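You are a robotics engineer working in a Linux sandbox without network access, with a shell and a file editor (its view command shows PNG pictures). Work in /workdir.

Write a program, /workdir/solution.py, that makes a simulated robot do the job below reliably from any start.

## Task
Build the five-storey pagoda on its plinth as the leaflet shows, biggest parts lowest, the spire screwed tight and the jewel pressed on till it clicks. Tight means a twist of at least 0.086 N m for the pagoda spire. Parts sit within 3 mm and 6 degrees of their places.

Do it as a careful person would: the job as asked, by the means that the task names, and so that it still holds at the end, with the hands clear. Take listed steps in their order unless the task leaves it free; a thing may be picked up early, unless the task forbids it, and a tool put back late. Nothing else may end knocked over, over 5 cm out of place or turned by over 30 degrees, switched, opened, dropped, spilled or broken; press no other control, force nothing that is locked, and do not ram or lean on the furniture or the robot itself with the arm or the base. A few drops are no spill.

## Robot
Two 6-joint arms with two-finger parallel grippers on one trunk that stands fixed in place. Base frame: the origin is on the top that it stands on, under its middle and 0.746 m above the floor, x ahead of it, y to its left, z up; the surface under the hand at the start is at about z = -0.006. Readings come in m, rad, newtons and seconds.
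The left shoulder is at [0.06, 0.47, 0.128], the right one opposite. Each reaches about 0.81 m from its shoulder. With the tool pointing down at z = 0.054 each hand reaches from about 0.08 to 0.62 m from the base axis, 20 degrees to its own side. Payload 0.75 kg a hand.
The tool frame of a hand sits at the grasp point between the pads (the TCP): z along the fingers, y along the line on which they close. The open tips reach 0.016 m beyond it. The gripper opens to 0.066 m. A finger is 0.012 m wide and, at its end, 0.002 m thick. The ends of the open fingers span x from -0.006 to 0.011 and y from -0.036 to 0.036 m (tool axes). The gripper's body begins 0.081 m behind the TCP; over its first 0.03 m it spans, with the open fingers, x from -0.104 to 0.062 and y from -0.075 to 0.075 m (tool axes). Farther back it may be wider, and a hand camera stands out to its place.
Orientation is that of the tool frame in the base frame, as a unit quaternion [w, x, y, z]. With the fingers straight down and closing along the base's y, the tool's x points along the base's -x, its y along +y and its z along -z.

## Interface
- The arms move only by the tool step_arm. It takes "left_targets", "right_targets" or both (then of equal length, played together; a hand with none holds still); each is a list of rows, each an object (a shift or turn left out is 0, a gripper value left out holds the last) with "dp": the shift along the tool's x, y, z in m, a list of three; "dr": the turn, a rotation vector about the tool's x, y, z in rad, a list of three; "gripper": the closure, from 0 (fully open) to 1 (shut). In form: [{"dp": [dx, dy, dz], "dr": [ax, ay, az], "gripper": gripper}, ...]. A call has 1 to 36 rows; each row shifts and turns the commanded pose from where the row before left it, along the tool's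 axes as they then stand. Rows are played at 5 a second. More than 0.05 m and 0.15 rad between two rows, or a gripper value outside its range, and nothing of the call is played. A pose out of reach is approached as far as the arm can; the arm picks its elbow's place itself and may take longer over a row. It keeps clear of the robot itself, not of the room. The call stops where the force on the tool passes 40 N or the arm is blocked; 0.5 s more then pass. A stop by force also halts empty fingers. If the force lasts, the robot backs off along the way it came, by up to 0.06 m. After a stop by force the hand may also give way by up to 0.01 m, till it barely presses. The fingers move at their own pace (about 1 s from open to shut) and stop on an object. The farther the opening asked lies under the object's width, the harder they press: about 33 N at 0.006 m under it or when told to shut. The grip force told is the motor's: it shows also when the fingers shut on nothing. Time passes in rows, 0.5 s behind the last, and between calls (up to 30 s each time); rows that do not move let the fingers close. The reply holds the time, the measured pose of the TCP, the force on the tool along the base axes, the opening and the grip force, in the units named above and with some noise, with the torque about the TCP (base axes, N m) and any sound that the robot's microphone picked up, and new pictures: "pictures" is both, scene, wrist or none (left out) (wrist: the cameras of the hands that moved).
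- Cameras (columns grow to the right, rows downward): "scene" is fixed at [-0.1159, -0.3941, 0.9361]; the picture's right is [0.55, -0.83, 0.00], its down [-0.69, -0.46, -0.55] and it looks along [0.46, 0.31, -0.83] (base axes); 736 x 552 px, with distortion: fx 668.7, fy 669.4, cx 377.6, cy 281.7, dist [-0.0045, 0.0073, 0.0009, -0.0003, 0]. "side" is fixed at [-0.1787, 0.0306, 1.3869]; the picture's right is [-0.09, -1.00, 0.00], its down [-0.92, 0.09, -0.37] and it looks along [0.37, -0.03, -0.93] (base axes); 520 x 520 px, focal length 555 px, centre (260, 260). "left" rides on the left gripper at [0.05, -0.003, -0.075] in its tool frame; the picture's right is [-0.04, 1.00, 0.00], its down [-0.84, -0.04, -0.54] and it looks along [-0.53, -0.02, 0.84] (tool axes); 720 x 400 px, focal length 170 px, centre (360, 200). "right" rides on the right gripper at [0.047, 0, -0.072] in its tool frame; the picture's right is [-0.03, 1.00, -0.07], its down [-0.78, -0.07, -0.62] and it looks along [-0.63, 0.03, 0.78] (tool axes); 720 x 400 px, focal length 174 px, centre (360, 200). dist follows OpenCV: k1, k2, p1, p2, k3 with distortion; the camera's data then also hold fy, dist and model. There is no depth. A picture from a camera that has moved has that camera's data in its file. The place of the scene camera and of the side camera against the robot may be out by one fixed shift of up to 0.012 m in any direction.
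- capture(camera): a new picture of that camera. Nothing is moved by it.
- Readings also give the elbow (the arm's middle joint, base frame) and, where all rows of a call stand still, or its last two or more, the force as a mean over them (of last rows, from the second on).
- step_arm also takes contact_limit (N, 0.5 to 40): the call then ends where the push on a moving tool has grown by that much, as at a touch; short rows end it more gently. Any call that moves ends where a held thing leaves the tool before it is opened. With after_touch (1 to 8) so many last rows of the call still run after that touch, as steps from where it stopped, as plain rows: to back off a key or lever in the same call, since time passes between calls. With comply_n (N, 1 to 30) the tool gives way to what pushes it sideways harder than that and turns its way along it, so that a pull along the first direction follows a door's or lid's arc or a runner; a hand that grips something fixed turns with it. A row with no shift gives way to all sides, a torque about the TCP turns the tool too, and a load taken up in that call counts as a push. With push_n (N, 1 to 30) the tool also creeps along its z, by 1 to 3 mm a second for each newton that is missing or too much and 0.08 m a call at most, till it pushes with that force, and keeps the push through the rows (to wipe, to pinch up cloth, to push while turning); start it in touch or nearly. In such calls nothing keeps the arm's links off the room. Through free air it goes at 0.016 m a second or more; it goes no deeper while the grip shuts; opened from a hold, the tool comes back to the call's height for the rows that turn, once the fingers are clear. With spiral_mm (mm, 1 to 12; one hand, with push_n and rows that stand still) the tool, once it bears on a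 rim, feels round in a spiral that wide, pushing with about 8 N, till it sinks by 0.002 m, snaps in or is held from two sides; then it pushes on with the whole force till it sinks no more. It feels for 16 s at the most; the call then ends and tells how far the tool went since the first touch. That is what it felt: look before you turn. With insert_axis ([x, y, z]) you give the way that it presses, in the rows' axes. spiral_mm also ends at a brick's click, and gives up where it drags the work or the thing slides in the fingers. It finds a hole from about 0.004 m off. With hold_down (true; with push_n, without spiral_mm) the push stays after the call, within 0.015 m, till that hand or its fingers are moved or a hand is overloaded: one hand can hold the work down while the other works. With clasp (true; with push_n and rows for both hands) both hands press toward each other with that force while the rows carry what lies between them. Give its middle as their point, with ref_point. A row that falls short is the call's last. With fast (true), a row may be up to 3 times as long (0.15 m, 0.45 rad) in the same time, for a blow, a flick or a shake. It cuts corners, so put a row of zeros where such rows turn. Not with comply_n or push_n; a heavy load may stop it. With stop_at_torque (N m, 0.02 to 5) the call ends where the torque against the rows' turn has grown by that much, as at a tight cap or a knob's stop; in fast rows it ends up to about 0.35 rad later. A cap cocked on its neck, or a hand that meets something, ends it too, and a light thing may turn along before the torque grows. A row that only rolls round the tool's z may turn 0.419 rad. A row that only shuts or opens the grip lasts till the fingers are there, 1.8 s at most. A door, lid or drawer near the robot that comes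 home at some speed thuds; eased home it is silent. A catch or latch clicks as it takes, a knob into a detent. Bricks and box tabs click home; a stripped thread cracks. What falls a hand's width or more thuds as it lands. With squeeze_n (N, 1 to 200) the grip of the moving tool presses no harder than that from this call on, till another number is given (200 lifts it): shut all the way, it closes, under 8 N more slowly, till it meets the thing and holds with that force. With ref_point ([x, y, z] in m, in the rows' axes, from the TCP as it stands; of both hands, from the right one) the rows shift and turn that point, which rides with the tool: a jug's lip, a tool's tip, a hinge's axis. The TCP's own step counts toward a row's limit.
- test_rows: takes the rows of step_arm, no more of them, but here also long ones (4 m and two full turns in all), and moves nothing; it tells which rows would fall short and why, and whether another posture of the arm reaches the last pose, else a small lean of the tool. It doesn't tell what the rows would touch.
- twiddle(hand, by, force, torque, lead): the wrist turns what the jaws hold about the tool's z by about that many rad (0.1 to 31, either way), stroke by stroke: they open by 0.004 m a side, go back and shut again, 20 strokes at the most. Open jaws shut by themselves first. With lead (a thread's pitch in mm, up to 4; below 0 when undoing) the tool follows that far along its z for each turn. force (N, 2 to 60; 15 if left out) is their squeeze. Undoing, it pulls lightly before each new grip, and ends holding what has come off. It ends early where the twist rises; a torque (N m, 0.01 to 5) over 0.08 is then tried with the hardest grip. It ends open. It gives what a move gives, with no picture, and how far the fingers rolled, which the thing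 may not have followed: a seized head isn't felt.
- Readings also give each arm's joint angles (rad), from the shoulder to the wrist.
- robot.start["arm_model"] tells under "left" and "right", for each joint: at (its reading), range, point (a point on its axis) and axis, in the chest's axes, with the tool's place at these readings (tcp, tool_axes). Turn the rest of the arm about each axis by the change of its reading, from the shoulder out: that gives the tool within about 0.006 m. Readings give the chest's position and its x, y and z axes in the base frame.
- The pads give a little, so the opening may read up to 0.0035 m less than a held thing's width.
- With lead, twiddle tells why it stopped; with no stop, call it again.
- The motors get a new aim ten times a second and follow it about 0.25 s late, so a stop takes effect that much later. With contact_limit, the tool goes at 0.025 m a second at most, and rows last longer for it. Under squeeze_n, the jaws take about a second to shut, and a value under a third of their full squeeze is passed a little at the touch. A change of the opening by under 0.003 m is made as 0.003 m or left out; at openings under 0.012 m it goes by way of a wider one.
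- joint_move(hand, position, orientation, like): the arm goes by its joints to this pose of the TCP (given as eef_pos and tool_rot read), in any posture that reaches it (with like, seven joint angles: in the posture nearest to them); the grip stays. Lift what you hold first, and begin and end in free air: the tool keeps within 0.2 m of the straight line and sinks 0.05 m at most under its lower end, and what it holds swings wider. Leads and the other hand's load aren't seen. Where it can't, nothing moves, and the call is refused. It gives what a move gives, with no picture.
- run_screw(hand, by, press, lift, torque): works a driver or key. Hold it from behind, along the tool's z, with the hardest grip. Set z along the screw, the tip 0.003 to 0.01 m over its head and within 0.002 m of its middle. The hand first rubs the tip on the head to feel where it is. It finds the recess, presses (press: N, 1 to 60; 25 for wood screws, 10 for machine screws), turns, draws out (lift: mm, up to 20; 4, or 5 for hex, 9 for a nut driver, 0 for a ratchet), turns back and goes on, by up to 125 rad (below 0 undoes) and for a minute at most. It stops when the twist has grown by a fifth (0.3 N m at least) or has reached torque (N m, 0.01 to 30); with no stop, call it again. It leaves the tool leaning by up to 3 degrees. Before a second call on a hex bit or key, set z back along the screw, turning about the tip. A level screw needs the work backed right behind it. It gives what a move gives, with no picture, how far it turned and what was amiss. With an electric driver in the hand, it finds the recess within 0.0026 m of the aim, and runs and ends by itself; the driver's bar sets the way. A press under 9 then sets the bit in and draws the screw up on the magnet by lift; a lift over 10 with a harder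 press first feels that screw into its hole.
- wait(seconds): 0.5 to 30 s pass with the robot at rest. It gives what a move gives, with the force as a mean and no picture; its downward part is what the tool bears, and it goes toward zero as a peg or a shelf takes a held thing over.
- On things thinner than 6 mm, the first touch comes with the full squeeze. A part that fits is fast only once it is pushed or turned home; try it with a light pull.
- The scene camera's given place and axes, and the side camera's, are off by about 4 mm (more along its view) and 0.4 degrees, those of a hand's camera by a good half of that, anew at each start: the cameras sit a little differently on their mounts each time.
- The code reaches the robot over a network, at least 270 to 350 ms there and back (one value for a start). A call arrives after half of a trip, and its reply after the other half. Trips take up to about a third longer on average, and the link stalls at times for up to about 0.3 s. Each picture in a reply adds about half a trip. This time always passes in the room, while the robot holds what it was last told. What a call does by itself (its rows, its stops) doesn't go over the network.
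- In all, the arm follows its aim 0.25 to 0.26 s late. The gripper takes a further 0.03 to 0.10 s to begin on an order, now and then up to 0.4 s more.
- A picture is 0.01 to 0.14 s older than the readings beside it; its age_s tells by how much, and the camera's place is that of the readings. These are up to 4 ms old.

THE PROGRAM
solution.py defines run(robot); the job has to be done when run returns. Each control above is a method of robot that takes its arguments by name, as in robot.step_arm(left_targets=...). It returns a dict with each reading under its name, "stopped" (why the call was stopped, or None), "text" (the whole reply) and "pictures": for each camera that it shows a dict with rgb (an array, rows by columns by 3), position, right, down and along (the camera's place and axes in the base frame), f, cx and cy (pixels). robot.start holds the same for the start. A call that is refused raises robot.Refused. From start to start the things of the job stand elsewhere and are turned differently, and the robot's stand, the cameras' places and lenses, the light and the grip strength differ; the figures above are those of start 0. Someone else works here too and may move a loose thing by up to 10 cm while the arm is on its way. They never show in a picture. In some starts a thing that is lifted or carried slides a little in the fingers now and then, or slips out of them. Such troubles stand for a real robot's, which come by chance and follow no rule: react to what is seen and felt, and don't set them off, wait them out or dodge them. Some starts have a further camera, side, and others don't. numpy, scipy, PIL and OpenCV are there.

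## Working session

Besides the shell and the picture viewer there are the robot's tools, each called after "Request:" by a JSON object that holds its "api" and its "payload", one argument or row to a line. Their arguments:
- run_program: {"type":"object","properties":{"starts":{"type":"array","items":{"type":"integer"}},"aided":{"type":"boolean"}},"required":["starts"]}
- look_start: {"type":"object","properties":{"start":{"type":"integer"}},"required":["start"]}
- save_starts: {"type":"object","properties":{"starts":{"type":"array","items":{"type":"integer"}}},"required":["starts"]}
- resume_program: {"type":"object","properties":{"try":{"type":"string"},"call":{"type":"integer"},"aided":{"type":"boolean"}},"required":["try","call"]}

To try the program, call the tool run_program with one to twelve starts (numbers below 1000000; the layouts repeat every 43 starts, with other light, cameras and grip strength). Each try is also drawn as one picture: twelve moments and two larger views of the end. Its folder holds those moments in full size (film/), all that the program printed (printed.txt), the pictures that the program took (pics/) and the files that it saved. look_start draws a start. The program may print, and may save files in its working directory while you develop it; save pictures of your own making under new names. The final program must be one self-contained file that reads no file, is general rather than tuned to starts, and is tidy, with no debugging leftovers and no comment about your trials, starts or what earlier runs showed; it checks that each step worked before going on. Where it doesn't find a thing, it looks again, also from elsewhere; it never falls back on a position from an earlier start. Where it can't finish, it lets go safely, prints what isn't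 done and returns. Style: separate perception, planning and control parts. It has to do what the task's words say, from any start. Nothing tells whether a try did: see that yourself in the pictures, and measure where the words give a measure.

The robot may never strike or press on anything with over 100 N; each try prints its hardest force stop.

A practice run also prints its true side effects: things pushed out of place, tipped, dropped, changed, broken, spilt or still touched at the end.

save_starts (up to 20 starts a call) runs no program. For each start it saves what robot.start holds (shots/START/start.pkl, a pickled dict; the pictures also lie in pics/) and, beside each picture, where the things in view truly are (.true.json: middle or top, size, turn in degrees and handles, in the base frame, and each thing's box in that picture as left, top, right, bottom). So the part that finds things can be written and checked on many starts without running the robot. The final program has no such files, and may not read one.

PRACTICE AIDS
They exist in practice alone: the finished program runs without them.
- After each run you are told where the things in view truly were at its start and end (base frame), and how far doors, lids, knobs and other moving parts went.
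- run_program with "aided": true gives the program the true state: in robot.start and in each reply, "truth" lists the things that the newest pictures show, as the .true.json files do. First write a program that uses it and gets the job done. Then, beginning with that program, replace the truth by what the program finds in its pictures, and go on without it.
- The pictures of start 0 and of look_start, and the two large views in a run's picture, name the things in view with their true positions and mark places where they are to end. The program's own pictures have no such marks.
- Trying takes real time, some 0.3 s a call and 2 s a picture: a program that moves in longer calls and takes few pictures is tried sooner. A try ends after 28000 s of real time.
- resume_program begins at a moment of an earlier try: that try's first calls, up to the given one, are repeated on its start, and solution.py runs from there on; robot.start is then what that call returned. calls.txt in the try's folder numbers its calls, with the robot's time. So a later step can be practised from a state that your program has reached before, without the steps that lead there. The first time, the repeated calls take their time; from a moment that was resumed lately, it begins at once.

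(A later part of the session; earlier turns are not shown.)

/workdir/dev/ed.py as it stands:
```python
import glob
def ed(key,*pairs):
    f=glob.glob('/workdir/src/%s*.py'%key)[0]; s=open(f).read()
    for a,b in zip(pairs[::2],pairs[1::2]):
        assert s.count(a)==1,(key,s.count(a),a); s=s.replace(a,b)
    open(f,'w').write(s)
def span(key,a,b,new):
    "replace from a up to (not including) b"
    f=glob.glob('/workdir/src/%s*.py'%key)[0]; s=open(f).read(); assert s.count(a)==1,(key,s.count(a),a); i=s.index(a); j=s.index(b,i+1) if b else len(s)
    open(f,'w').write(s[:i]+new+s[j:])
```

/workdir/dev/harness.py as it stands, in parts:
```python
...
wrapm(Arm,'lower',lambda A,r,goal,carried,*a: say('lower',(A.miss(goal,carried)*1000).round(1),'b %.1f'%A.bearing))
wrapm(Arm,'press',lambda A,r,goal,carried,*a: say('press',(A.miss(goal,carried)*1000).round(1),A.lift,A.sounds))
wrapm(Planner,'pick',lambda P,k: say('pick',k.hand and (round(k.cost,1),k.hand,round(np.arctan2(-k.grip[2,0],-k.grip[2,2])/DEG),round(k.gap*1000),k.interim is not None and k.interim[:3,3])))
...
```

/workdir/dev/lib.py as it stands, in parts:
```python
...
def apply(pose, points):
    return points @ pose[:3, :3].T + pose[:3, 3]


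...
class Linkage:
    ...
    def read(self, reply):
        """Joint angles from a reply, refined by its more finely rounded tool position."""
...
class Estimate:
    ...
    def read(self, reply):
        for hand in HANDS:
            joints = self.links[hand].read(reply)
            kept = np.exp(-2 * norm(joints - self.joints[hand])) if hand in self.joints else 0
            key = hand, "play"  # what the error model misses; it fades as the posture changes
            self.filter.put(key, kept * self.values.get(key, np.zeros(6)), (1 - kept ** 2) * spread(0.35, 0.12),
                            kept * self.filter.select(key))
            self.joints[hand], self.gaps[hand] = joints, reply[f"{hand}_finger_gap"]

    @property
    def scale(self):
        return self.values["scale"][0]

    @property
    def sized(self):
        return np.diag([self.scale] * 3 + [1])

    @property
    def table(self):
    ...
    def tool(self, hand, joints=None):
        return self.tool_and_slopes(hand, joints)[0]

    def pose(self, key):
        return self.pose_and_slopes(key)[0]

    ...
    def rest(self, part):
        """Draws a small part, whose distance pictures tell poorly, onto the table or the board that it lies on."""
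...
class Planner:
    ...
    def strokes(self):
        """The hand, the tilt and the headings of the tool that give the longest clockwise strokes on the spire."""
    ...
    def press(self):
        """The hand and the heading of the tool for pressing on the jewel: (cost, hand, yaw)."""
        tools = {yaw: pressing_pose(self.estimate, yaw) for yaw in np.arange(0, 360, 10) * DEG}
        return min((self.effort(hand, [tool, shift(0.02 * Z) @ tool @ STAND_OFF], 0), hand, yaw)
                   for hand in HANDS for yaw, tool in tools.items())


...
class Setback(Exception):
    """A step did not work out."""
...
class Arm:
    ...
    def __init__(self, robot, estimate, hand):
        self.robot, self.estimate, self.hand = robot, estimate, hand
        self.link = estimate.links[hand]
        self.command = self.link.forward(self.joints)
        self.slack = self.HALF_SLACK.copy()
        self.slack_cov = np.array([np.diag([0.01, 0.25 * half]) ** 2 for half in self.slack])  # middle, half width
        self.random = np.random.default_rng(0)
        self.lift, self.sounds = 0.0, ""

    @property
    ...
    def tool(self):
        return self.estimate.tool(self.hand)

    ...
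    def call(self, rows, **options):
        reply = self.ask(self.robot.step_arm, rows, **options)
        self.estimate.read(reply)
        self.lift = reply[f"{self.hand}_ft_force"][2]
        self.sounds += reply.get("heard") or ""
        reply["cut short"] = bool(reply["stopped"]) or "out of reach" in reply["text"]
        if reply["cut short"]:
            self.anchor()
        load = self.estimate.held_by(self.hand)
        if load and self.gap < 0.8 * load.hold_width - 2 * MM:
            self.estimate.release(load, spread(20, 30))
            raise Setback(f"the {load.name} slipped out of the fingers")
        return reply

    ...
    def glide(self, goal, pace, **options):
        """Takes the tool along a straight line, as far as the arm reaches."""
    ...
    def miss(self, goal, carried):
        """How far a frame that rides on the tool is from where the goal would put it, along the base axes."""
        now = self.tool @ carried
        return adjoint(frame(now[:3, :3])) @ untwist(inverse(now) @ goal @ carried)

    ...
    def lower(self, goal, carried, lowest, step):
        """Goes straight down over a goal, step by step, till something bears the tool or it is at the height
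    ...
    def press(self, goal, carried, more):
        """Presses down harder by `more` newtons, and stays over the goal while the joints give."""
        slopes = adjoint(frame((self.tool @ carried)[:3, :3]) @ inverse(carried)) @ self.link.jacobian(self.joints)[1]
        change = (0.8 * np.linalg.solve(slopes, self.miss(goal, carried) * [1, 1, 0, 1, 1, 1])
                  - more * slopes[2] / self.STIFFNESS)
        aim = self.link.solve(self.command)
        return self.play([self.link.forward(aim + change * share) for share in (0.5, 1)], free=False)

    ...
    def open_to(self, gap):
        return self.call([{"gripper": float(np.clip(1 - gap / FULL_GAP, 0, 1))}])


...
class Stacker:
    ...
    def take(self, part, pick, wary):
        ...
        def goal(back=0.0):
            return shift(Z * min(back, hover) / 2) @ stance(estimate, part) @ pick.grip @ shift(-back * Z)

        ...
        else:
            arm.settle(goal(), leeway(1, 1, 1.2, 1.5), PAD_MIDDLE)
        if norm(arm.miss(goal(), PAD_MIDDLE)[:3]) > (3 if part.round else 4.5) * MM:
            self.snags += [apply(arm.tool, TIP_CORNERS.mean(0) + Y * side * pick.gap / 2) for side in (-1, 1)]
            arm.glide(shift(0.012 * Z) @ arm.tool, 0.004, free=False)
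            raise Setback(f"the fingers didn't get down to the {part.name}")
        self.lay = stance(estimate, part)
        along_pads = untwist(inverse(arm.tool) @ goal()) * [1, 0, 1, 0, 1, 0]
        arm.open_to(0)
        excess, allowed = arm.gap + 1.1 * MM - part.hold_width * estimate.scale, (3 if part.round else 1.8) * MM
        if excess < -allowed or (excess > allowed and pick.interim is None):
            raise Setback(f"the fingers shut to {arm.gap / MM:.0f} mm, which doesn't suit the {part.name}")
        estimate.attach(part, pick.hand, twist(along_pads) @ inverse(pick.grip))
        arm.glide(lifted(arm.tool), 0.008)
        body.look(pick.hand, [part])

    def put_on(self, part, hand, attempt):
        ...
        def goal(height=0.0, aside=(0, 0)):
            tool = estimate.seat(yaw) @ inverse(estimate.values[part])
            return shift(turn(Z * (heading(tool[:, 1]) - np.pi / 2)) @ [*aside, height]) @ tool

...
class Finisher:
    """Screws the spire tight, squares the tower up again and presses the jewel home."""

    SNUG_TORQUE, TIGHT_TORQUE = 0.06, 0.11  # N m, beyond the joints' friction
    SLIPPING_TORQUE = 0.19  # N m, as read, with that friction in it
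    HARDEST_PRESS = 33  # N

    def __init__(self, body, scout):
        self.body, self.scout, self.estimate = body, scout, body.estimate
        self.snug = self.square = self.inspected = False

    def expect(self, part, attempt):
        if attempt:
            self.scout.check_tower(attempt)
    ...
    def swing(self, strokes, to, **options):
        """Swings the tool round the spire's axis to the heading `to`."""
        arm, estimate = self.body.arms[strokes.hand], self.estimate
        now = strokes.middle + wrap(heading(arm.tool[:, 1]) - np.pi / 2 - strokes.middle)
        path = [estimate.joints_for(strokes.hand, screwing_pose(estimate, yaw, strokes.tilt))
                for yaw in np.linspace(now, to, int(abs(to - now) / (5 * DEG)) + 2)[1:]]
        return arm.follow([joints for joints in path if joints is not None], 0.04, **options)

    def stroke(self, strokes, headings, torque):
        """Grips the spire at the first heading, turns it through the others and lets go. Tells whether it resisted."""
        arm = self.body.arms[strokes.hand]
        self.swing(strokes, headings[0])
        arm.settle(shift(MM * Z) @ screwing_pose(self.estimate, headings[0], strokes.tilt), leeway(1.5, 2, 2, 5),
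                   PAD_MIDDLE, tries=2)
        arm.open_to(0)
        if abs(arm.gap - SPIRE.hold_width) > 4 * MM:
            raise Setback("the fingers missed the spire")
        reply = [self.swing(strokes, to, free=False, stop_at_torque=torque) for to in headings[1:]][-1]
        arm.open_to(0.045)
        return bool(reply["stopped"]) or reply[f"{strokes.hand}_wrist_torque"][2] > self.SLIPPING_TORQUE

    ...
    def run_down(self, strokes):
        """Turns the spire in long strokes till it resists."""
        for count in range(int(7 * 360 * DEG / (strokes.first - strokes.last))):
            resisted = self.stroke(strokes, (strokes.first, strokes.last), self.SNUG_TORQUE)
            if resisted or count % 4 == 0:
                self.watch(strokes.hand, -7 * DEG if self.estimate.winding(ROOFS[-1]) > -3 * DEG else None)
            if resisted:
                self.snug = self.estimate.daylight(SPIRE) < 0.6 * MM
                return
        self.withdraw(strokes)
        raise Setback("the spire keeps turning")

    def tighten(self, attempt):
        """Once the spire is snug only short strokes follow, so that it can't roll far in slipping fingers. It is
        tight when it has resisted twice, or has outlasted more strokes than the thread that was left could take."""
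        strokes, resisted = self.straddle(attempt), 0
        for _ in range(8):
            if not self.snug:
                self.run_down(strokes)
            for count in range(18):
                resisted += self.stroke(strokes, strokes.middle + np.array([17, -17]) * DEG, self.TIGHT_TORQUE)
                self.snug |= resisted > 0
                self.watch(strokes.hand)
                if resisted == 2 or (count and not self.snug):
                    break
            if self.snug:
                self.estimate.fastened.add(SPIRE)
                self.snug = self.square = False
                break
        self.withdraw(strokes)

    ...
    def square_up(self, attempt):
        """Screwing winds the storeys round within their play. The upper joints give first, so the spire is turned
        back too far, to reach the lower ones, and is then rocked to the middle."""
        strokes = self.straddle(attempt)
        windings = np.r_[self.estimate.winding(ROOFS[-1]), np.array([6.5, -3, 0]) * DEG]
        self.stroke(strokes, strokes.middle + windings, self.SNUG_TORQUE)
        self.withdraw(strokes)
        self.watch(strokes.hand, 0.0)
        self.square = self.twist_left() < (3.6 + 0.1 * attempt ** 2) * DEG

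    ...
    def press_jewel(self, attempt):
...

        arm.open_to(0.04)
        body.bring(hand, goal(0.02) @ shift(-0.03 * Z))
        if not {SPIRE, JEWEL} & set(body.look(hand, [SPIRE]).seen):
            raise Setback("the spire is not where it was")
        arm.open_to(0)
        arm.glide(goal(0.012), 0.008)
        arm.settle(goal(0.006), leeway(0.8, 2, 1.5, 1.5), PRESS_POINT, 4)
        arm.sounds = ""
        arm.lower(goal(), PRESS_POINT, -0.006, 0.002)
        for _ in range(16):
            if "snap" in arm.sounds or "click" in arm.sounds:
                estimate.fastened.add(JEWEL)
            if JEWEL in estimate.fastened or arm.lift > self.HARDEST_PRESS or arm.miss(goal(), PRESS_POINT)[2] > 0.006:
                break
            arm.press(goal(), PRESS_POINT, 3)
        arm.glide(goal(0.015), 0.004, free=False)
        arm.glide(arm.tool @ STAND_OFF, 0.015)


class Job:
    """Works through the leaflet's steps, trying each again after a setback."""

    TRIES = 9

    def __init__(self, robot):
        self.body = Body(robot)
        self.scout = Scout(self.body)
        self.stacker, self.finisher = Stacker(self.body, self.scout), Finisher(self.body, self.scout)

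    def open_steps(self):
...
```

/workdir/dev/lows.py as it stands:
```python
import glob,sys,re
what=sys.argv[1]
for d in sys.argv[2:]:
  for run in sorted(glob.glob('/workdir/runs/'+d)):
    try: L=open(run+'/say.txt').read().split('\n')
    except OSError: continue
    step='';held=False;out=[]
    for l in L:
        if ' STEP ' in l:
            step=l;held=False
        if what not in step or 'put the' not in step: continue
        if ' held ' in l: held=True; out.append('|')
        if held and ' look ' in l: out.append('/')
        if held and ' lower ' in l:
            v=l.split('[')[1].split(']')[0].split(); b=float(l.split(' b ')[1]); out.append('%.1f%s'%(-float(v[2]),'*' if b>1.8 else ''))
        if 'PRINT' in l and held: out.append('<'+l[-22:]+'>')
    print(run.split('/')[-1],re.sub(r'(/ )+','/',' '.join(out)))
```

```bash
cd /workdir && for r in runs/03[789]* runs/04[67]*; do echo -n "$(basename $r | cut -c10-):"; grep " press \[" $r/say.txt | awk '{f=$NF; if (f=="snap") {printf "%s(n%d) ", $(NF-1), NR}}'; done; echo; cat dev/tight.py; cd dev; python3 tight.py '047*' '046*' | cut -c1-200; python3 lows.py jewel '047*'
```

```text
47:48:51:54:33.2(n11) 65:14.3(n3) 72:15.5(n6) 76:25.2(n10) 80:15.3(n4) 81:20.6(n7) 82:11.6(n3) 44:23.7(n8) 48:27.4(n10) 51:16.7(n5) 59:22.2(n7) 63:18.1(n6) 64:14.7(n5) 68:24.6(n8) 69:20.0(n7) 70:12.5(n4) 74:21.3(n7) 79:16.5(n5) 84:19.0(n8) 101:10.9(n3) 103:17.7(n5) 105:11.9(n3) 109:16.5(n5) 143:14.5(n4) 86:14.3(n5) 92:12.3(n4) 93:19.5(n7) 95:33.5(n11) 96:98:8.4(n4) 99:23.6(n7) 315:17.4(n5) 329:15.1(n5) 349:350:12.1(n3) 352:14.1(n4) 353:13.0(n4) 370:20.1(n17) 379:13.9(n4) 384:20.5(n6) 388:11.8(n3) 391:10.9(n3) 399:31.9(n11) 305:306:17.9(n5) 322:31.8(n10) 327:17.6(n6) 330:12.9(n5) 338:20.4(n7) 340:31.5(n12) 349:18.7(n6) 358:27.0(n9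) 360:14.5(n4) 377:20.8(n18) 397:18.9(n6) 
import glob,re,sys
for d in sorted(glob.glob('/workdir/runs/%s'%sys.argv[1])):
    T={l.split()[0]:l for l in open(d+'/trace.txt') if l[0].isdigit()}; out=[]
    for l in open(d+'/say.txt'):
        w=l.split()
        if len(w)<2: continue
        if w[1]=='stroke':
            t=T[str(int(w[0])-1)]; tz=re.findall(r'\[([^\]]*)\]',t)[3].replace(',',' ').split()[2]; a=abs(float(re.search(r'\[\s*(\S+?)[\s\]]',l)[1]))
            out.append(('L' if a>40 else 's' if a>33 else 'Q')+('!' if 'stopped' in t else '')+(tz[tz.index('.'):] if w[-1]=='True' or 33<a<40 else ''))
        if w[1] in('watch','inspect'):
            g=re.findall(r'[\[(]([^\])]*)[\])]',l); top=eval(g[1]); p=eval(g[2]+']'); est=[float(x) for x in g[0].split()]
            out.append('<%d %d/%d h%s>'%((p[1]-p[0]-top[-2])%360,top[-2],est[-1],w[-1]))
    print(d.split('start')[1],' '.join(out).replace('L L','LL').replace('L L','LL'))
305 L <137 -3/-3 h2.7> LLLL <347 -9/-9 h1.9> LLLL <192 -10/-9 h0.9> LL!.04 <57 -10/-9 h0.1> s!.01 <51 -10/-9 h0.2> s.26 <27 -4/-4 h0.1> Q <28 -2/-1 h0.2>
306 L <301 -5/-5 h2.2> LLLL <147 -8/-7 h1.4> LLL.21 <124 -9/-8 h0.7> s.29 <109 -6/-6 h0.4> s!.11 <110 -9/-7 h0.2> Q <110 -2/-1 h0.1> <110 -2/-2 h0.3>
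322 L <301 -3/-4 h1.8> LLLL <149 -7/-7 h1.2> LLLL <352 -8/-8 h0.3> LLL!.05 <251 -7/-8 h0.1> s!.08 <251 -8/-8 h0.0> s.12 <252 -7/-7 h-0.3> s!.16 <251 -6/-6 h-0.1> Q <251 -1/-1 h-0.0> <251 0/-1 h-0.1>
327 L <253 -4/-4 h2.4> L!.03 <245 -3/-3 h2.3> s.06 <216 -7/-5 h2.4> s.04 <184 -8/-8 h2.1> L <55 -5/-6 h1.8> LLLL <262 -8/-8 h1.2> LLLL!.06 <289 -9/-8 h0.6> s!.03 <288 -10/-9 h0.3> s.24 <281 -4/-6 h0.1
330 L <286 -4/-4 h2.2> LLL!.03 <24 -3/-4 h1.8> s.04 <352 -5/-5 h1.5> s.08 <320 -7/-7 h1.5> L <190 -8/-7 h1.3> LLLL <35 -8/-8 h0.6> L!.01 <30 -9/-8 h0.3> s!.07 <19 -9/-8 h0.3> s.26 <5 -7/-6 h0.1> Q <5 
338 L <171 -6/-7 h1.5> LLLL <16 -8/-8 h0.3> L!.05 <14 -7/-7 h0.2> s.07 <344 -9/-9 h0.2> s.02 <310 -9/-9 h0.2> s.02 <277 -9/-9 h0.1> s.06 <243 -9/-9 h0.0> s.03 <209 -9/-9 h-0.1> s.05 <176 -9/-9 h-0.2> 
340 L <321 -6/-6 h1.6> L!.06 <314 -5/-5 h1.7> s.07 <283 -8/-7 h1.6> s.07 <247 2/-3 h1.7> L <124 -5/-1 h1.2> L!.02 <121 -4/-2 h1.3> s.07 <90 -7/-3 h1.2> s.02 <56 -7/-4 h1.1> L <287 -7/-4 h1.0> LLLL <12
349 L <298 -6/-6 h2.1> LLLL <143 -9/-8 h1.3> LLLL!.0 <122 -10/-9 h0.3> s.22 <111 -6/-6 h0.3> s.23 <110 -8/-8 h0.2> Q <110 -1/0 h0.2> <110 -1/-1 h0.0>
358 L <138 -5/-6 h2.2> LLLL <342 -7/-7 h1.3> LLLL <217 -10/-9 h0.3> L!.02 <216 -10/-9 h0.2> s!.03 <216 -9/-9 h0.2> s.22 <216 -6/-7 h0.0> Q <216 -1/0 h0.0> <216 0/-2 h0.2>
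360 L <92 -3/-3 h2.2> LLLL <299 -7/-6 h1.3> LLL!.0 <1 -9/-8 h0.5> s!.17 <348 -7/-6 h0.4> s!.01 <348 -10/-9 h0.2> Q <348 -1/0 h0.2> <348 -1/-1 h0.2>
377 L <275 -6/-7 h2.1> LLLL <120 -9/-10 h1.3> LLLL <323 -9/-10 h0.5> LLLL <268 -8/-9 h0.2> LL!.11 <267 -7/-9 h0.2> s.25 <268 -9/-9 h0.1> s.24 <267 -8/-8 h0.1> Q <267 0/0 h0.1> <267 0/-1 h0.1>
397 L <68 -7/-7 h2.5> LLLL!.08 <34 -7/-8 h2.0> s.02 <1 -8/-9 h1.7> s.05 <327 -8/-9 h1.6> L <198 -8/-9 h1.2> LL!.06 <67 -7/-9 h1.0> s.0 <35 -8/-10 h0.9> s.03 <2 -9/-10 h0.7> L <233 -9/-10 h0.4> L!.01 <
047_start305 | 0.7* | /7.7* /7.8* /8.1* /7.7* /8.1* /7.8* /7.8* /2.6 2.3* /
047_start306 | -0.8* | /2.9 1.5 /
047_start322 | /1.3 1.3 /
047_start327 | /6.0* /6.4* /2.6 0.3 /
047_start330 | 0.9* | /7.2* /7.4* /7.4* /2.7 1.5 /
047_start338 | 0.5* | /7.1 /2.7 1.6 /
047_start340 | 0.3* | /2.1 1.8 /
047_start349 | -1.5* | /2.4 1.0 /
047_start358 | /2.2 1.0 /
047_start360 | /7.6* /1.7 1.7 /
047_start377 | /2.0 2.0 /
047_start397 | /2.2 1.2 /
```

```bash
cd /workdir && cat runs/03[789]*/trace.txt runs/04[67]*/trace.txt | grep -o "'heard': '[^']*'" | sort | uniq -c; cd dev; python3 tight.py '047*' | grep -E "^(338|340|397|327)" | rev | cut -c1-260 | rev;  python3 tight.py '046*' | rev | cut -c1-200 | rev; grep "stop_at_torque" ../runs/047_start377/trace.txt | cut -c1-150 | tail -12
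```

```text
     53 'heard': 'snap'
      7 'heard': 'thud'
498 [0.0+40.6] 1181.0 step r 31 {'stop_at_torque': 0.06} [0.3703, -0.0464, 0.2583] [-1.9, -5.1, -0.3] [0.12, -0.04, 0.09] 0.0162 24.7 {}
503 [0.0+50.2] 1199.8 step r 31 {'stop_at_torque': 0.06} [0.3698, -0.0455, 0.2561] [-2.2, -6.4, 0.2] [0.01, 0.01, 0.16] 0.0163 24.2 {}
507 [0.0+44.8] 1217.2 step r 31 {'stop_at_torque': 0.06} [0.3698, -0.0458, 0.2578] [0.2, -1.6, -0.2] [-0.06, 0.06, 0.18] 0.0162 23.8 {}
512 [0.0+63.2] 1238.7 step r 31 {'stop_at_torque': 0.06} [0.3698, -0.046, 0.2566] [-2.4, -5.9, 0.8] [0.1, 0.01, 0.17] 0.0162 24.3 {}
518 [0.0+37.5] 1258.2 step r 31 {'stop_at_torque': 0.06} [0.3722, -0.0473, 0.2628] [-1.5, -5.1, 1.8] [0.06, 0.06, 0.07] 0.0109 23.6 {}
524 [0.0+64.2] 1282.3 step r 31 {'stop_at_torque': 0.06} [0.3717, -0.0464, 0.2557] [-0.1, -2.6, -1.0] [-0.04, -0.03, 0.18] 0.0163 23.8 {}
528 [0.0+30.4] 1297.7 step r 31 {'stop_at_torque': 0.06} [0.3717, -0.0494, 0.2607] [-0.3, -0.1, -2.0] [0.01, -0.05, 0.11] 0.0163 24.5 {'stopped': 'sto
535 [0.0+25.3] 1310.6 step r 13 {'stop_at_torque': 0.11} [0.3719, -0.049, 0.2622] [-2.4, -3.3, -0.1] [0.1, -0.06, 0.25] 0.0162 24.2 {}
540 [0.0+28.8] 1323.0 step r 13 {'stop_at_torque': 0.11} [0.3716, -0.049, 0.2603] [-1.7, -3.6, -0.2] [0.12, -0.03, 0.24] 0.0162 23.9 {}
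551 [0.0+20.8] 1346.1 step r 9 {'stop_at_torque': 0.06} [0.3745, -0.0499, 0.2609] [-2.6, -2.6, -0.6] [0.06, -0.09, -0.09] 0.0163 23.5 {}
552 [0.0+14.8] 1348.7 step r 7 {'stop_at_torque': 0.06} [0.3733, -0.0492, 0.2606] [-2.0, -2.2, 0.3] [0.02, 0.02, 0.02] 0.0163 24.2 {}
553 [0.0+9.7] 1350.3 step r 4 {'stop_at_torque': 0.06} [0.3734, -0.0491, 0.2608] [0.9, 1.2, 0.2] [-0.07, 0.04, 0.0] 0.0163 23.8 {}bash: rev: command not found
bash: rev: command not found
bash: rev: command not found
bash: rev: command not found
Exception ignored on flushing sys.stdout:
BrokenPipeError: [Errno 32] Broken pipe
```

```bash
cd /workdir/dev; cat > tq.py <<'E'
import glob,re,sys
for g in sys.argv[1:]:
  for d in sorted(glob.glob('/workdir/runs/%s'%g)):
    out=[]
    for l in open(d+'/trace.txt'):
        if 'stop_at_torque' in l and l[0].isdigit():
            w=l.split(); rows=int(w[5]); v=re.findall(r'\[([^\]]*)\]',l); tz=float(v[3].split(',')[2]); rest=l.split(']')[4].split(); gap=float(rest[0])*1000; gf=float(rest[1])
            k='s' if "0.11}" in l else 'L' if rows>14 else None
            if k: out.append(('s' if k=='s' else '')+'%d'%round(tz*100)+('!' if 'stopped' in l else '')+('(g%.0f)'%gap if gap<15 else ''))
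    if out: print(d.split('start')[1],'%.0fN'%gf,' '.join(out))
E
python3 tq.py '03[789]*' '04[67]*'
```

```text
48 26N -7! s0 s2 -7! s1 s6 9 8 9 5 8 9 11 18 -6! s5! s25
51 29N 10 8 7 7 4 6 8 -5! s14 s8! s29
54 33N 7 -4! s3 s2 3 5 5 10 3 6 -7! s4 s2 s4 s2 s4 s9 s20 s35
65 33N 6 7 5 5 8 7 6 5 -1! s28 s30
72 25N 12 10 5 10 11 5 9 8 23 s26 s32
76 33N 3 7 1 4 3 8 5 2 10 14! s15 s21 s22
80 26N 5 7 8 -4! s4 s-1 3 6 7 13! s23 s20
81 27N 9 10 7 5 6 3 8 12 0! s2! s4!
82 33N 7 8 7 8 9 9 4 7 -1! s5! s21
44 33N -2 5 -1! s4 s3 6 10 7 12 -5! s29 s24
48 26N 5 4 5 11 8 7 6 17 -3! s6! s22
51 29N 8 7 6 7 8 6 9 1! s2! s4!
59 30N 2 1 5 5 8 10 8 24 s11 s13! s11 s15 s10!
63 33N -10! s5 s4 11 11 5 12 9 12 9 26 s27 s20
64 34N 7 9 -2! s-1 s6 8 7 7 6 8 6 17 8! s-2! s25
68 31N 7 6 8 9 4 10 7 5 7 17! s10 s7! s19 s18 s14 s17 s18 s19 s21
69 32N 4 5 5 2 8 6 4 6 14 -3! s11! s21
70 33N 6 6 7 10 9 7 6 20 s18 s4! s18 s9!
74 33N 6 10 5 3 3 4 5 7 -4! s28 s24
79 26N 3 7 -5! s1 s1 7 5 4 5 5 13 -3! s6! s30
84 33N 3 6 6 6 -1! s4 s5 6 3 4! s22 s23
101 28N -7! s3 s6 6 -3! s4 s1 7 6 5 6 -5! s4 s5 s5 s3 s2 s4 s10 s25 s26
103 24N -7! s0 s5 7 7 -5! s7 s8 7 11 8 6 11 26 s15 s19 s17 s18 s21 s19 s21
105 33N 9 4 5 9 9 6 5 8 12 7! s10! s10 s11 s16 s20
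109 33N 7 2 6 6 6 4 7 5 6! s25 s14!
143 31N 6 7 8 6 7 9 8 6 4! s25 s5!
86 31N 3 8 8 6 5 5 0 6 6 8 8! s1! s21
92 28N 10 3 7 5 10 9 4 5 7 0! s15 s2! s2!
93 31N 9 7 3 8 7 7 6 -2! s24 s20
95 33N 7 2 6 8 12 6 9 29 s23 s28
98 33N 9 8 9 6 9 6 3 35 s35 s37
99 26N 6 -3! s5 s8 6 7 -5! s2 s0 -4! s5 s0 7 6 10 -6! s3! s11 s6 s6 s13 s15 s13 s17 s19 s14 s13 s18 s16 s16 s12 s21
315 33N 8 7 7 2 8 6 10 7 2! s23 s10!
329 25N 6 0 -6! s4 s5 5 7 4 8 11 25 s14 s16 s19 s19 s18 s22 s20
349 31N 5 6 5 7 4 5 8 13 6! s0! s23
350 32N 5 4 9 7 6 10 5 7 7 2! s8 s4! s8!
352 33N 7 4 5 6 7 9 5 -2! s3! s28
353 25N 9 6 7 7 -4! s6 s3 9 -6! s3 s3 6 20 s18 s20 s17 s9 s16 s18 s21
370 27N -5! s3 s-2 2 5 -3! s4 s4 -4! s5 s3 8 8 7 3 4 18 18 18 20 s15 s10 s12 s14 s12 s10 s11 s13 s8 s8 s7 s11 s11 s10 s10! s18 s16 s15
379 32N 9 7 9 -4! s1 s3 7 5 6 9 10 3! s16 s14! s14 s15 s16 s10!
384 32N 5 4 6 3 5 7 7 6 11 3! s2! s33
388 31N 7 8 7 10 12 5 -1! s2! s7!
391 31N 9 -3! s3 s5 11 -7! s1 s6 2 9 12 8 -6! s0 s5 6 7 1! s31 s28
399 30N 8 -4! s3 s4 -6 13 2 -2! s4 s-1 9 8! s22 s7!
305 33N 8 2 8 5 5 7 6 4 8 6 -4! s1! s26
306 32N 6 6 12 6 4 3 9 21 s29 s11!
322 33N 4 4 7 7 8 0 8 7 5 10 14(g10) 5! s8! s12 s16!
327 26N 2 -3! s6 s4 8 3 6 3 3 2 5 19 6! s3! s24
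330 30N 9 -1 10 -3! s-4 s8 11 7 9 10 11 -1! s7! s26
338 29N 8 8 7 6 7 -5! s7 s2 s2 s6 s3 s5 s3 s8 s22 s24
340 30N 10 -6! s7 s7 8 -2! s7 s2 8 6 8 8 7 8! s24 s15 s13 s14 s13!
349 31N 9 10 8 5 6 4 4 10 0! s22 s23
358 27N 6 8 7 4 8 7 6 8 15 2! s3! s22
360 26N 6 7 8 6 8 7 9 0! s17! s-1!
377 24N 3 7 3 7 7 3 7 7 9 16 18 17 7(g11) 18 11! s25 s24
397 34N 8 6 7 8 -8! s2 s5 1 5 -6! s0 s3 10 -1! s4 s6 s3 s8 s3 s4 s7 s27 s30
```

```bash
cd /workdir/dev && python3 - <<'E'
from ed import *
ed('60','''    SNUG_TORQUE, TIGHT_TORQUE = 0.06, 0.11  # N m, beyond the joints' friction
    SLIPPING_TORQUE = 0.19  # N m, as read, with that friction in it
''','''    # N m: the growth that stops a stroke, and the reading (with the joints' friction in it) of slipping fingers
    SNUG, TIGHT = (0.06, 0.135), (0.11, 0.19)
''','''    def stroke(self, strokes, headings, torque):''','''    def stroke(self, strokes, headings, stopping, slipping):''',
'''        arm.open_to(0)
        if abs(arm.gap - SPIRE.hold_width) > 4 * MM:
            raise Setback("the fingers missed the spire")
        reply = [self.swing(strokes, to, free=False, stop_at_torque=torque) for to in headings[1:]][-1]
        arm.open_to(0.045)
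        return bool(reply["stopped"]) or reply[f"{strokes.hand}_wrist_torque"][2] > self.SLIPPING_TORQUE
''','''        arm.open_to(0)
        if abs(arm.gap - SPIRE.hold_width) > 4 * MM:
            raise Setback("the fingers missed the spire")
        reply = [self.swing(strokes, to, free=False, stop_at_torque=stopping) for to in headings[1:]][-1]
        rolled_out = arm.gap < SPIRE.hold_width - 4 * MM
        arm.open_to(0.045)
        return bool(reply["stopped"]) or reply[f"{strokes.hand}_wrist_torque"][2] > slipping or rolled_out
''','''(strokes.first, strokes.last), self.SNUG_TORQUE)''','''(strokes.first, strokes.last), *self.SNUG)''',
'''* DEG, self.TIGHT_TORQUE)''','''* DEG, *self.TIGHT)''',
'''strokes.middle + windings, self.SNUG_TORQUE)''','''strokes.middle + windings, *self.SNUG)''')
span('60','        arm.sounds = ""\n','\n\nclass Job','''        arm.lower(goal(), PRESS_POINT, -0.006, 0.002)
        for _ in range(16):
            if JEWEL in estimate.fastened or arm.lift > self.HARDEST_PRESS or arm.miss(goal(), PRESS_POINT)[2] > 0.006:
                break
            arm.press(goal(), PRESS_POINT, 3)
        arm.glide(goal(0.015), 0.004, free=False)
        arm.glide(arm.tool @ STAND_OFF, 0.015)
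''')
ed('50','''        self.lift, self.sounds = 0.0, ""
''','''        self.lift = 0.0
''','''        self.sounds += reply.get("heard") or ""
''','''        self.estimate.hear(reply.get("heard") or "")
''')
ed('30','''    @property
    def scale(self):''','''    def hear(self, sound):
        """Only the jewel clicks, and only while a hand is at the spire's tip."""
        if ("snap" in sound or "click" in sound) and SPIRE in self.tower:
            tip = apply(self.pose(SPIRE), Z * SPIRE.height)
            if min(norm(self.tool(hand)[:3, 3] - tip) for hand in HANDS) < 0.08:
                self.fastened.add(JEWEL)

    @property
    def scale(self):''')
s=open('harness.py').read().replace("A.lift,A.sounds))","A.lift,'snap'*(JEWEL in A.estimate.fastened)))"); open('harness.py','w').write(s)
E
cd ..; grep -n "sounds\|fastened" src/*.py; awk '$1>=262 && $1<=345' runs/047_start305/say.txt | grep -v "search\|permits" | cut -c1-150 | sed -n '/small roof on 0/,$p' | head -50
```

```text
src/10_shapes.py:83:    `proud` how far over its place it rests before it is fastened."""
src/30_estimate.py:60:        self.joints, self.gaps, self.holders, self.tower, self.fastened = {}, {}, {}, [], set()
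src/30_estimate.py:89:                self.fastened.add(JEWEL)
src/30_estimate.py:222:        self.fastened.discard(part)
src/60_job.py:400:                self.estimate.fastened.add(SPIRE)
src/60_job.py:445:            if JEWEL in estimate.fastened or arm.lift > self.HARDEST_PRESS or arm.miss(goal(), PRESS_POINT)[2] > 0.006:
src/60_job.py:467:                 (SPIRE in estimate.fastened, "screw the spire tight", finisher.tighten),
src/60_job.py:469:                 (JEWEL in estimate.fastened, "press the jewel till it clicks", finisher.press_jewel),
270 STEP put the small roof on 0 t 626.8
273 pick (np.float64(2.7), 'left', 45, 52, False)
277 look l ro3:9/16 | ro3[ 0.6 -0.9  0.6] 0/0
278 settle [-0.6  0.6  1.6  2.3 -2.6  5.5] b -0.2
279 look l ro3:8/2 | ro3[ 0.4 -0.9  0.5] 0/0
281 settle [ 0.3 -0.1 -0.2  2.7 -3.9  2.7] b 0.3
284 look l ro3:9/0 | ro3[-1.2 -1.2  0.7] 1/0
284 held [-0.2 -0.   0.2  1.9  5.5  2.1] gap -0.7
287 look l ro3:8/0 ro2:8/6 st3:7/3 | ro3[-3.6 -3.2 -0.3] 1/1 st3[-3.5 -3.6  0. ] 0/0
292 settle [ 0.4 -0.7 -0.3 -3.1 -4.  -5.2] b -1.1
293 look l ro2:8/0 | ro3[-3.7 -4.9  5.1] 0/0 UNSEEN
294 settle [-0.3 -0.3 -0.2 -0.8 -2.9 -5.3] b -0.9
297 lower [  0.   -0.5 -21.8  -2.2  -4.8  -5.5] b -0.9
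302 lower [-0.3  1.1 -5.9 13.5  2.4 -0.9] b 4.7
305 settle [-0.4 -0.  -0.4  1.7  1.9  5. ] b -0.7
306 look l ro2:8/0 | ro3[-3.1 -4.6  5.3] 0/1 UNSEEN
308 settle [-0.1 -0.1  1.3  0.3 -0.6 10.9] b -1.9
311 lower [ -0.7   0.8 -23.1  -5.7  -3.4  11.9] b -3.6
316 lower [-0.6  0.5 -6.   2.2 -4.  11.1] b 2.9
318 settle [-0.9  0.2 -1.5  6.   2.4  0.7] b 2.6
319 look l ro2:8/0 | ro3[-3.7 -4.7  5.4] 0/0 UNSEEN
322 settle [ -1.4   1.4  -3.4  10.1   0.3 -10.6] b 3.8
323 lower [ -1.2  -0.8 -33.6   2.    0.  -14.7] b 2.2
323 PRINT Trying to put the small roof on: the small roof didn't go on.
323 STEP free the hands t 726.0
329 lower [ 0.2  0.  -3.8  0.8 -4.5 -0.3] b 10.5
331 STEP put the small roof on 1 t 751.1
334 look l ro2:8/3 ro1:9/1 ro0:9/0 st3:9/0 ro4:10/0 st4:7/3 | st3[-3.2 -3.4  0.2] 0/0
336 look l ro2:7/2 ro1:10/0 ro0:8/0 st3:9/0 ro4:10/0 st4:7/0 | st3[-3.1 -3.6  0.2] 0/0
338 look l  |  UNSEEN
340 look l ro3:9/4 | ro3[ 1.  -0.2  1.9] 1/0
341 pick (np.float64(3.2), 'left', 45, 52, False)
345 look l ro3:9/8 | ro3[1.3 0.1 1.4] 0/0
```

```bash
cd /workdir; awk '$1>=264 && $1<=284' runs/047_start360/say.txt | grep -v "permits" | cut -c1-150; echo; awk '$1>=35 && $1<=75' runs/047_start327/say.txt | grep -v "permits" | cut -c1-190; echo;  awk '$1>=520 && $1<=620' runs/047_start377/say.txt | sed -n '/jewel on 0/,$p' | grep -v "permits" | cut -c1-150
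```

```text
266 settle [ 0.  -0.5 -0.6  0.5  7.6 -0.8] b -0.1
270 lower [ 0.4 -0.2 -3.8  4.3  4.7 -1.5] b 2.6
271 lower [ 0.2 -0.4 -4.  -1.5  7.6 -1.2] b 5.4
274 look r ro2:9/2 ro0:9/0 st3:10/0 ro4:9/1 st4:7/0 | st3[7.  5.3 2.7] 0/0
274 PRINT Trying to put the small storey on: the small storey wasn't seen to sit on the tower.
274 STEP free the hands t 634.8
276 STEP put the small storey on 1 t 641.3
279 look r ro1:10/1 ro0:10/0 | ro2[ 7.5  4.9 -2. ] 1/0 UNSEEN
279 STEP put the small roof on 0 t 650.0
281 pick (np.float64(2.0), 'left', 15, 53, False)

36 look r pl:8/2 ro4:9/1 st1:9/0 |
36 search st1[ 2.4 -4.   1. ] 0/0 ro4[ 2.7 -4.9  1.8] 1/0 | not st0 st2 st3 st4 ro0 ro1 ro2 ro3
36 search | not je
36 scale 1.014 {'left': array([0.78, 0.86, 0.91]), 'right': array([1.14, 1.06, 1.11])} {'left': np.float64(0.5410573482513428), 'right': np.float64(0.45154309272766113)} pl[ 4. -5.  2.] 0/0;
36 leaflet [ 0.62 -0.04 -0.  ] -100.0 {'name': 'pagoda leaflet', 'centre': [0.624, -0.031, 0.13], 'size': [0.42, 0.193, 0.265], 'yaw': -99.0, 'tilt': 0, 'foot_top_z': [-0.003, 0.263]}
36 STEP put the biggest storey on 0 t 139.2
36 pick (np.float64(1.2), 'right', 15, 41, False)
39 look r pl:9/1 ro4:7/5 st1:9/4 st3:8/2 st2:9/0 | st0[ 27.3 -41.    1.8] 0/0 UNSEEN
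39 search st1[ 2.4 -4.2  0.8] 0/0 st2[ 3.4 -4.   1.4] 0/0 st3[ 3.2 -3.6  1.2] 0/0 ro4[ 2.7 -5.   1.8] 1/0 | not st0 st4 ro0 ro1 ro2 ro3
39 PRINT Trying to put the biggest storey on: the biggest storey is not where it was.
39 STEP free the hands t 149.7
41 STEP put the biggest storey on 1 t 155.6
43 look r pl:9/15 ro1:9/3 ro2:8/2 | pl[ 4.1 -5.2  2.4] 0/0
45 look r pl:9/3 ro1:8/1 ro2:8/1 ro0:8/1 | pl[ 4.1 -5.2  2.4] 0/0
47 look r pl:8/1 ro4:8/2 st4:8/4 st3:7/0 |  UNSEEN
47 search st0[ 2.3 -4.8  0.2] 0/0 | not
49 look r st0:8/2 ro4:9/1 st3:8/1 st4:6/0 sp:8/1 st1:8/0 | st0[ 2.3 -4.2  0.1] 1/0
49 search st0[ 2.3 -4.2  0.1] 1/0 | not
49 pick (np.float64(1.6), 'right', 15, 41, False)
52 look r st0:7/18 st3:6/3 st2:9/4 | st0[ 2.7 -4.8  0.1] 1/0
52 search st0[ 2.7 -4.8  0.1] 1/0 st2[ 3.8 -4.4  1. ] 0/0 st3[ 3.2 -4.1  0.6] 0/0 | not st1 st4 ro0 ro1 ro2 ro3 ro4
55 settle [ 1.1  0.1  2.   1.3 -2.8 -2.2] b 0.0
56 look r st3:7/3 | st0[ 2.7 -4.8  0. ] 1/0 UNSEEN
56 search st3[ 3.3 -4.2  0.5] 0/0 | not st0 st1 st2 st4 ro0 ro1 ro2 ro3 ro4
56 PRINT Trying to put the biggest storey on: the biggest storey is not where it was.
56 STEP free the hands t 205.5
58 STEP put the biggest storey on 2 t 211.4
60 look r pl:9/1 ro1:8/1 ro2:8/0 ro0:8/0 | pl[ 4.2 -5.1  2.1] 0/0
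62 look r pl:10/9 ro1:9/1 ro4:9/0 st2:8/1 st1:8/0 st4:8/3 | pl[ 4.3 -4.9  1.8] 0/0
65 look r pl:9/0 ro4:7/1 st3:8/1 st4:6/1 st1:9/0 st2:8/1 |  UNSEEN
65 search st0[ 2.3 -4.4 -0.2] 0/0 | not
67 look r st0:9/9 ro4:9/2 st3:9/5 st2:9/1 st4:7/2 sp:9/0 | st0[ 2.8 -4.1 -0.2] 0/0
67 search st0[ 2.8 -4.1 -0.2] 0/0 | not
67 pick (np.float64(1.8), 'right', 15, 41, False)
71 look r st0:7/13 st3:6/2 st2:8/3 | st0[ 2.9 -4.6 -0.1] 0/0
71 search st0[ 2.9 -4.6 -0.1] 0/0 st2[ 3.8 -4.3  0.8] 0/0 st3[ 3.4 -4.1  0.6] 0/0 | not st1 st4 ro0 ro1 ro2 ro3 ro4
72 settle [-0.8  1.2  0.4 -0.1 -1.2 -4.6] b -0.4
73 look r st0:6/4 st3:7/1 st2:10/2 | st0[ 3.  -4.8 -0.1] 0/0
75 settle [-0.4 -0.3  0.4  2.4 -1.9  3.2] b -0.2

557 STEP put the jewel on 0 t 1356.9
560 look r ro0:8/0 ro1:7/1 pl:9/2 ro2:7/0 sp:8/0 |
560 search | not
562 look r ro0:7/0 ro2:6/1 ro3:7/2 sp:8/0 |
562 search | not
564 look r ro0:9/0 pl:10/2 |
564 search | not
566 look r ro0:9/1 ro1:9/0 ro2:6/0 ro3:8/0 pl:9/5 |
566 search | not
568 look r ro2:6/1 ro3:7/1 ro0:8/0 ro4:7/1 pl:9/2 sp:9/0 |
568 search | not
570 look r pl:8/22 sp:7/3 |  UNSEEN
570 search | not je
573 look r  |
573 search | not
575 look r ro0:8/1 ro1:7/1 pl:8/25 ro2:6/0 ro3:6/0 |
575 search | not
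577 look r  |
577 search | not
579 look r ro0:7/1 pl:8/2 |  UNSEEN
579 search je[-4.6 -2.5  1.2] 94/90 | not
581 look r je:8/0 | je[-4.5 -2.3  0.3] 93/90
581 search je[-4.5 -2.3  0.3] 93/90 | not
584 pick (np.float64(3.1), 'right', 60, 25, False)
587 look r  | je[-4.5 -2.4  2.2] 94/90 UNSEEN
587 search | not
587 PRINT Trying to put the jewel on: the jewel is not where it was.
587 STEP free the hands t 1437.4
589 STEP put the jewel on 1 t 1442.0
592 look r sp:8/1 | sp[-5.1 -3.   1.1] 0/0
594 look r sp:8/0 | sp[-5.1 -3.   1.1] 0/0
597 look r  |  UNSEEN
597 search je[-3.5 -2.7 -0.8] 96/90 | not
600 look r je:8/0 | je[-3.6 -2.6 -1.2] 91/90
600 search je[-3.6 -2.6 -1.2] 91/90 | not
603 pick (np.float64(3.2), 'right', 60, 25, False)
606 look r je:6/5 | je[-3.5 -2.4  2. ] 89/90
606 search | not
607 settle [ 0.4  0.  -0.3 -1.9  2.1  3.7] b -0.0
608 look r je:8/0 | je[-3.7 -2.4  2. ] 91/90
608 search | not
610 settle [-0.3  0.   0.1  0.  -0.4  1. ] b -2.0
613 lower [-0.3 -0.4  0.4  0.3  0.1  4.4] b -0.4
616 look r je:9/1 | je[-3.7 -2.1  1.2] 90/90
616 held [ 0.5  0.1  0.4 -4.3  7.5  0.6] gap -0.6
619 look r ro4:8/1 sp:9/0 je:8/0 | je[-4.7 -3.2  0.8] 1/1 sp[-4.6 -2.5  0.9] 0/0
```

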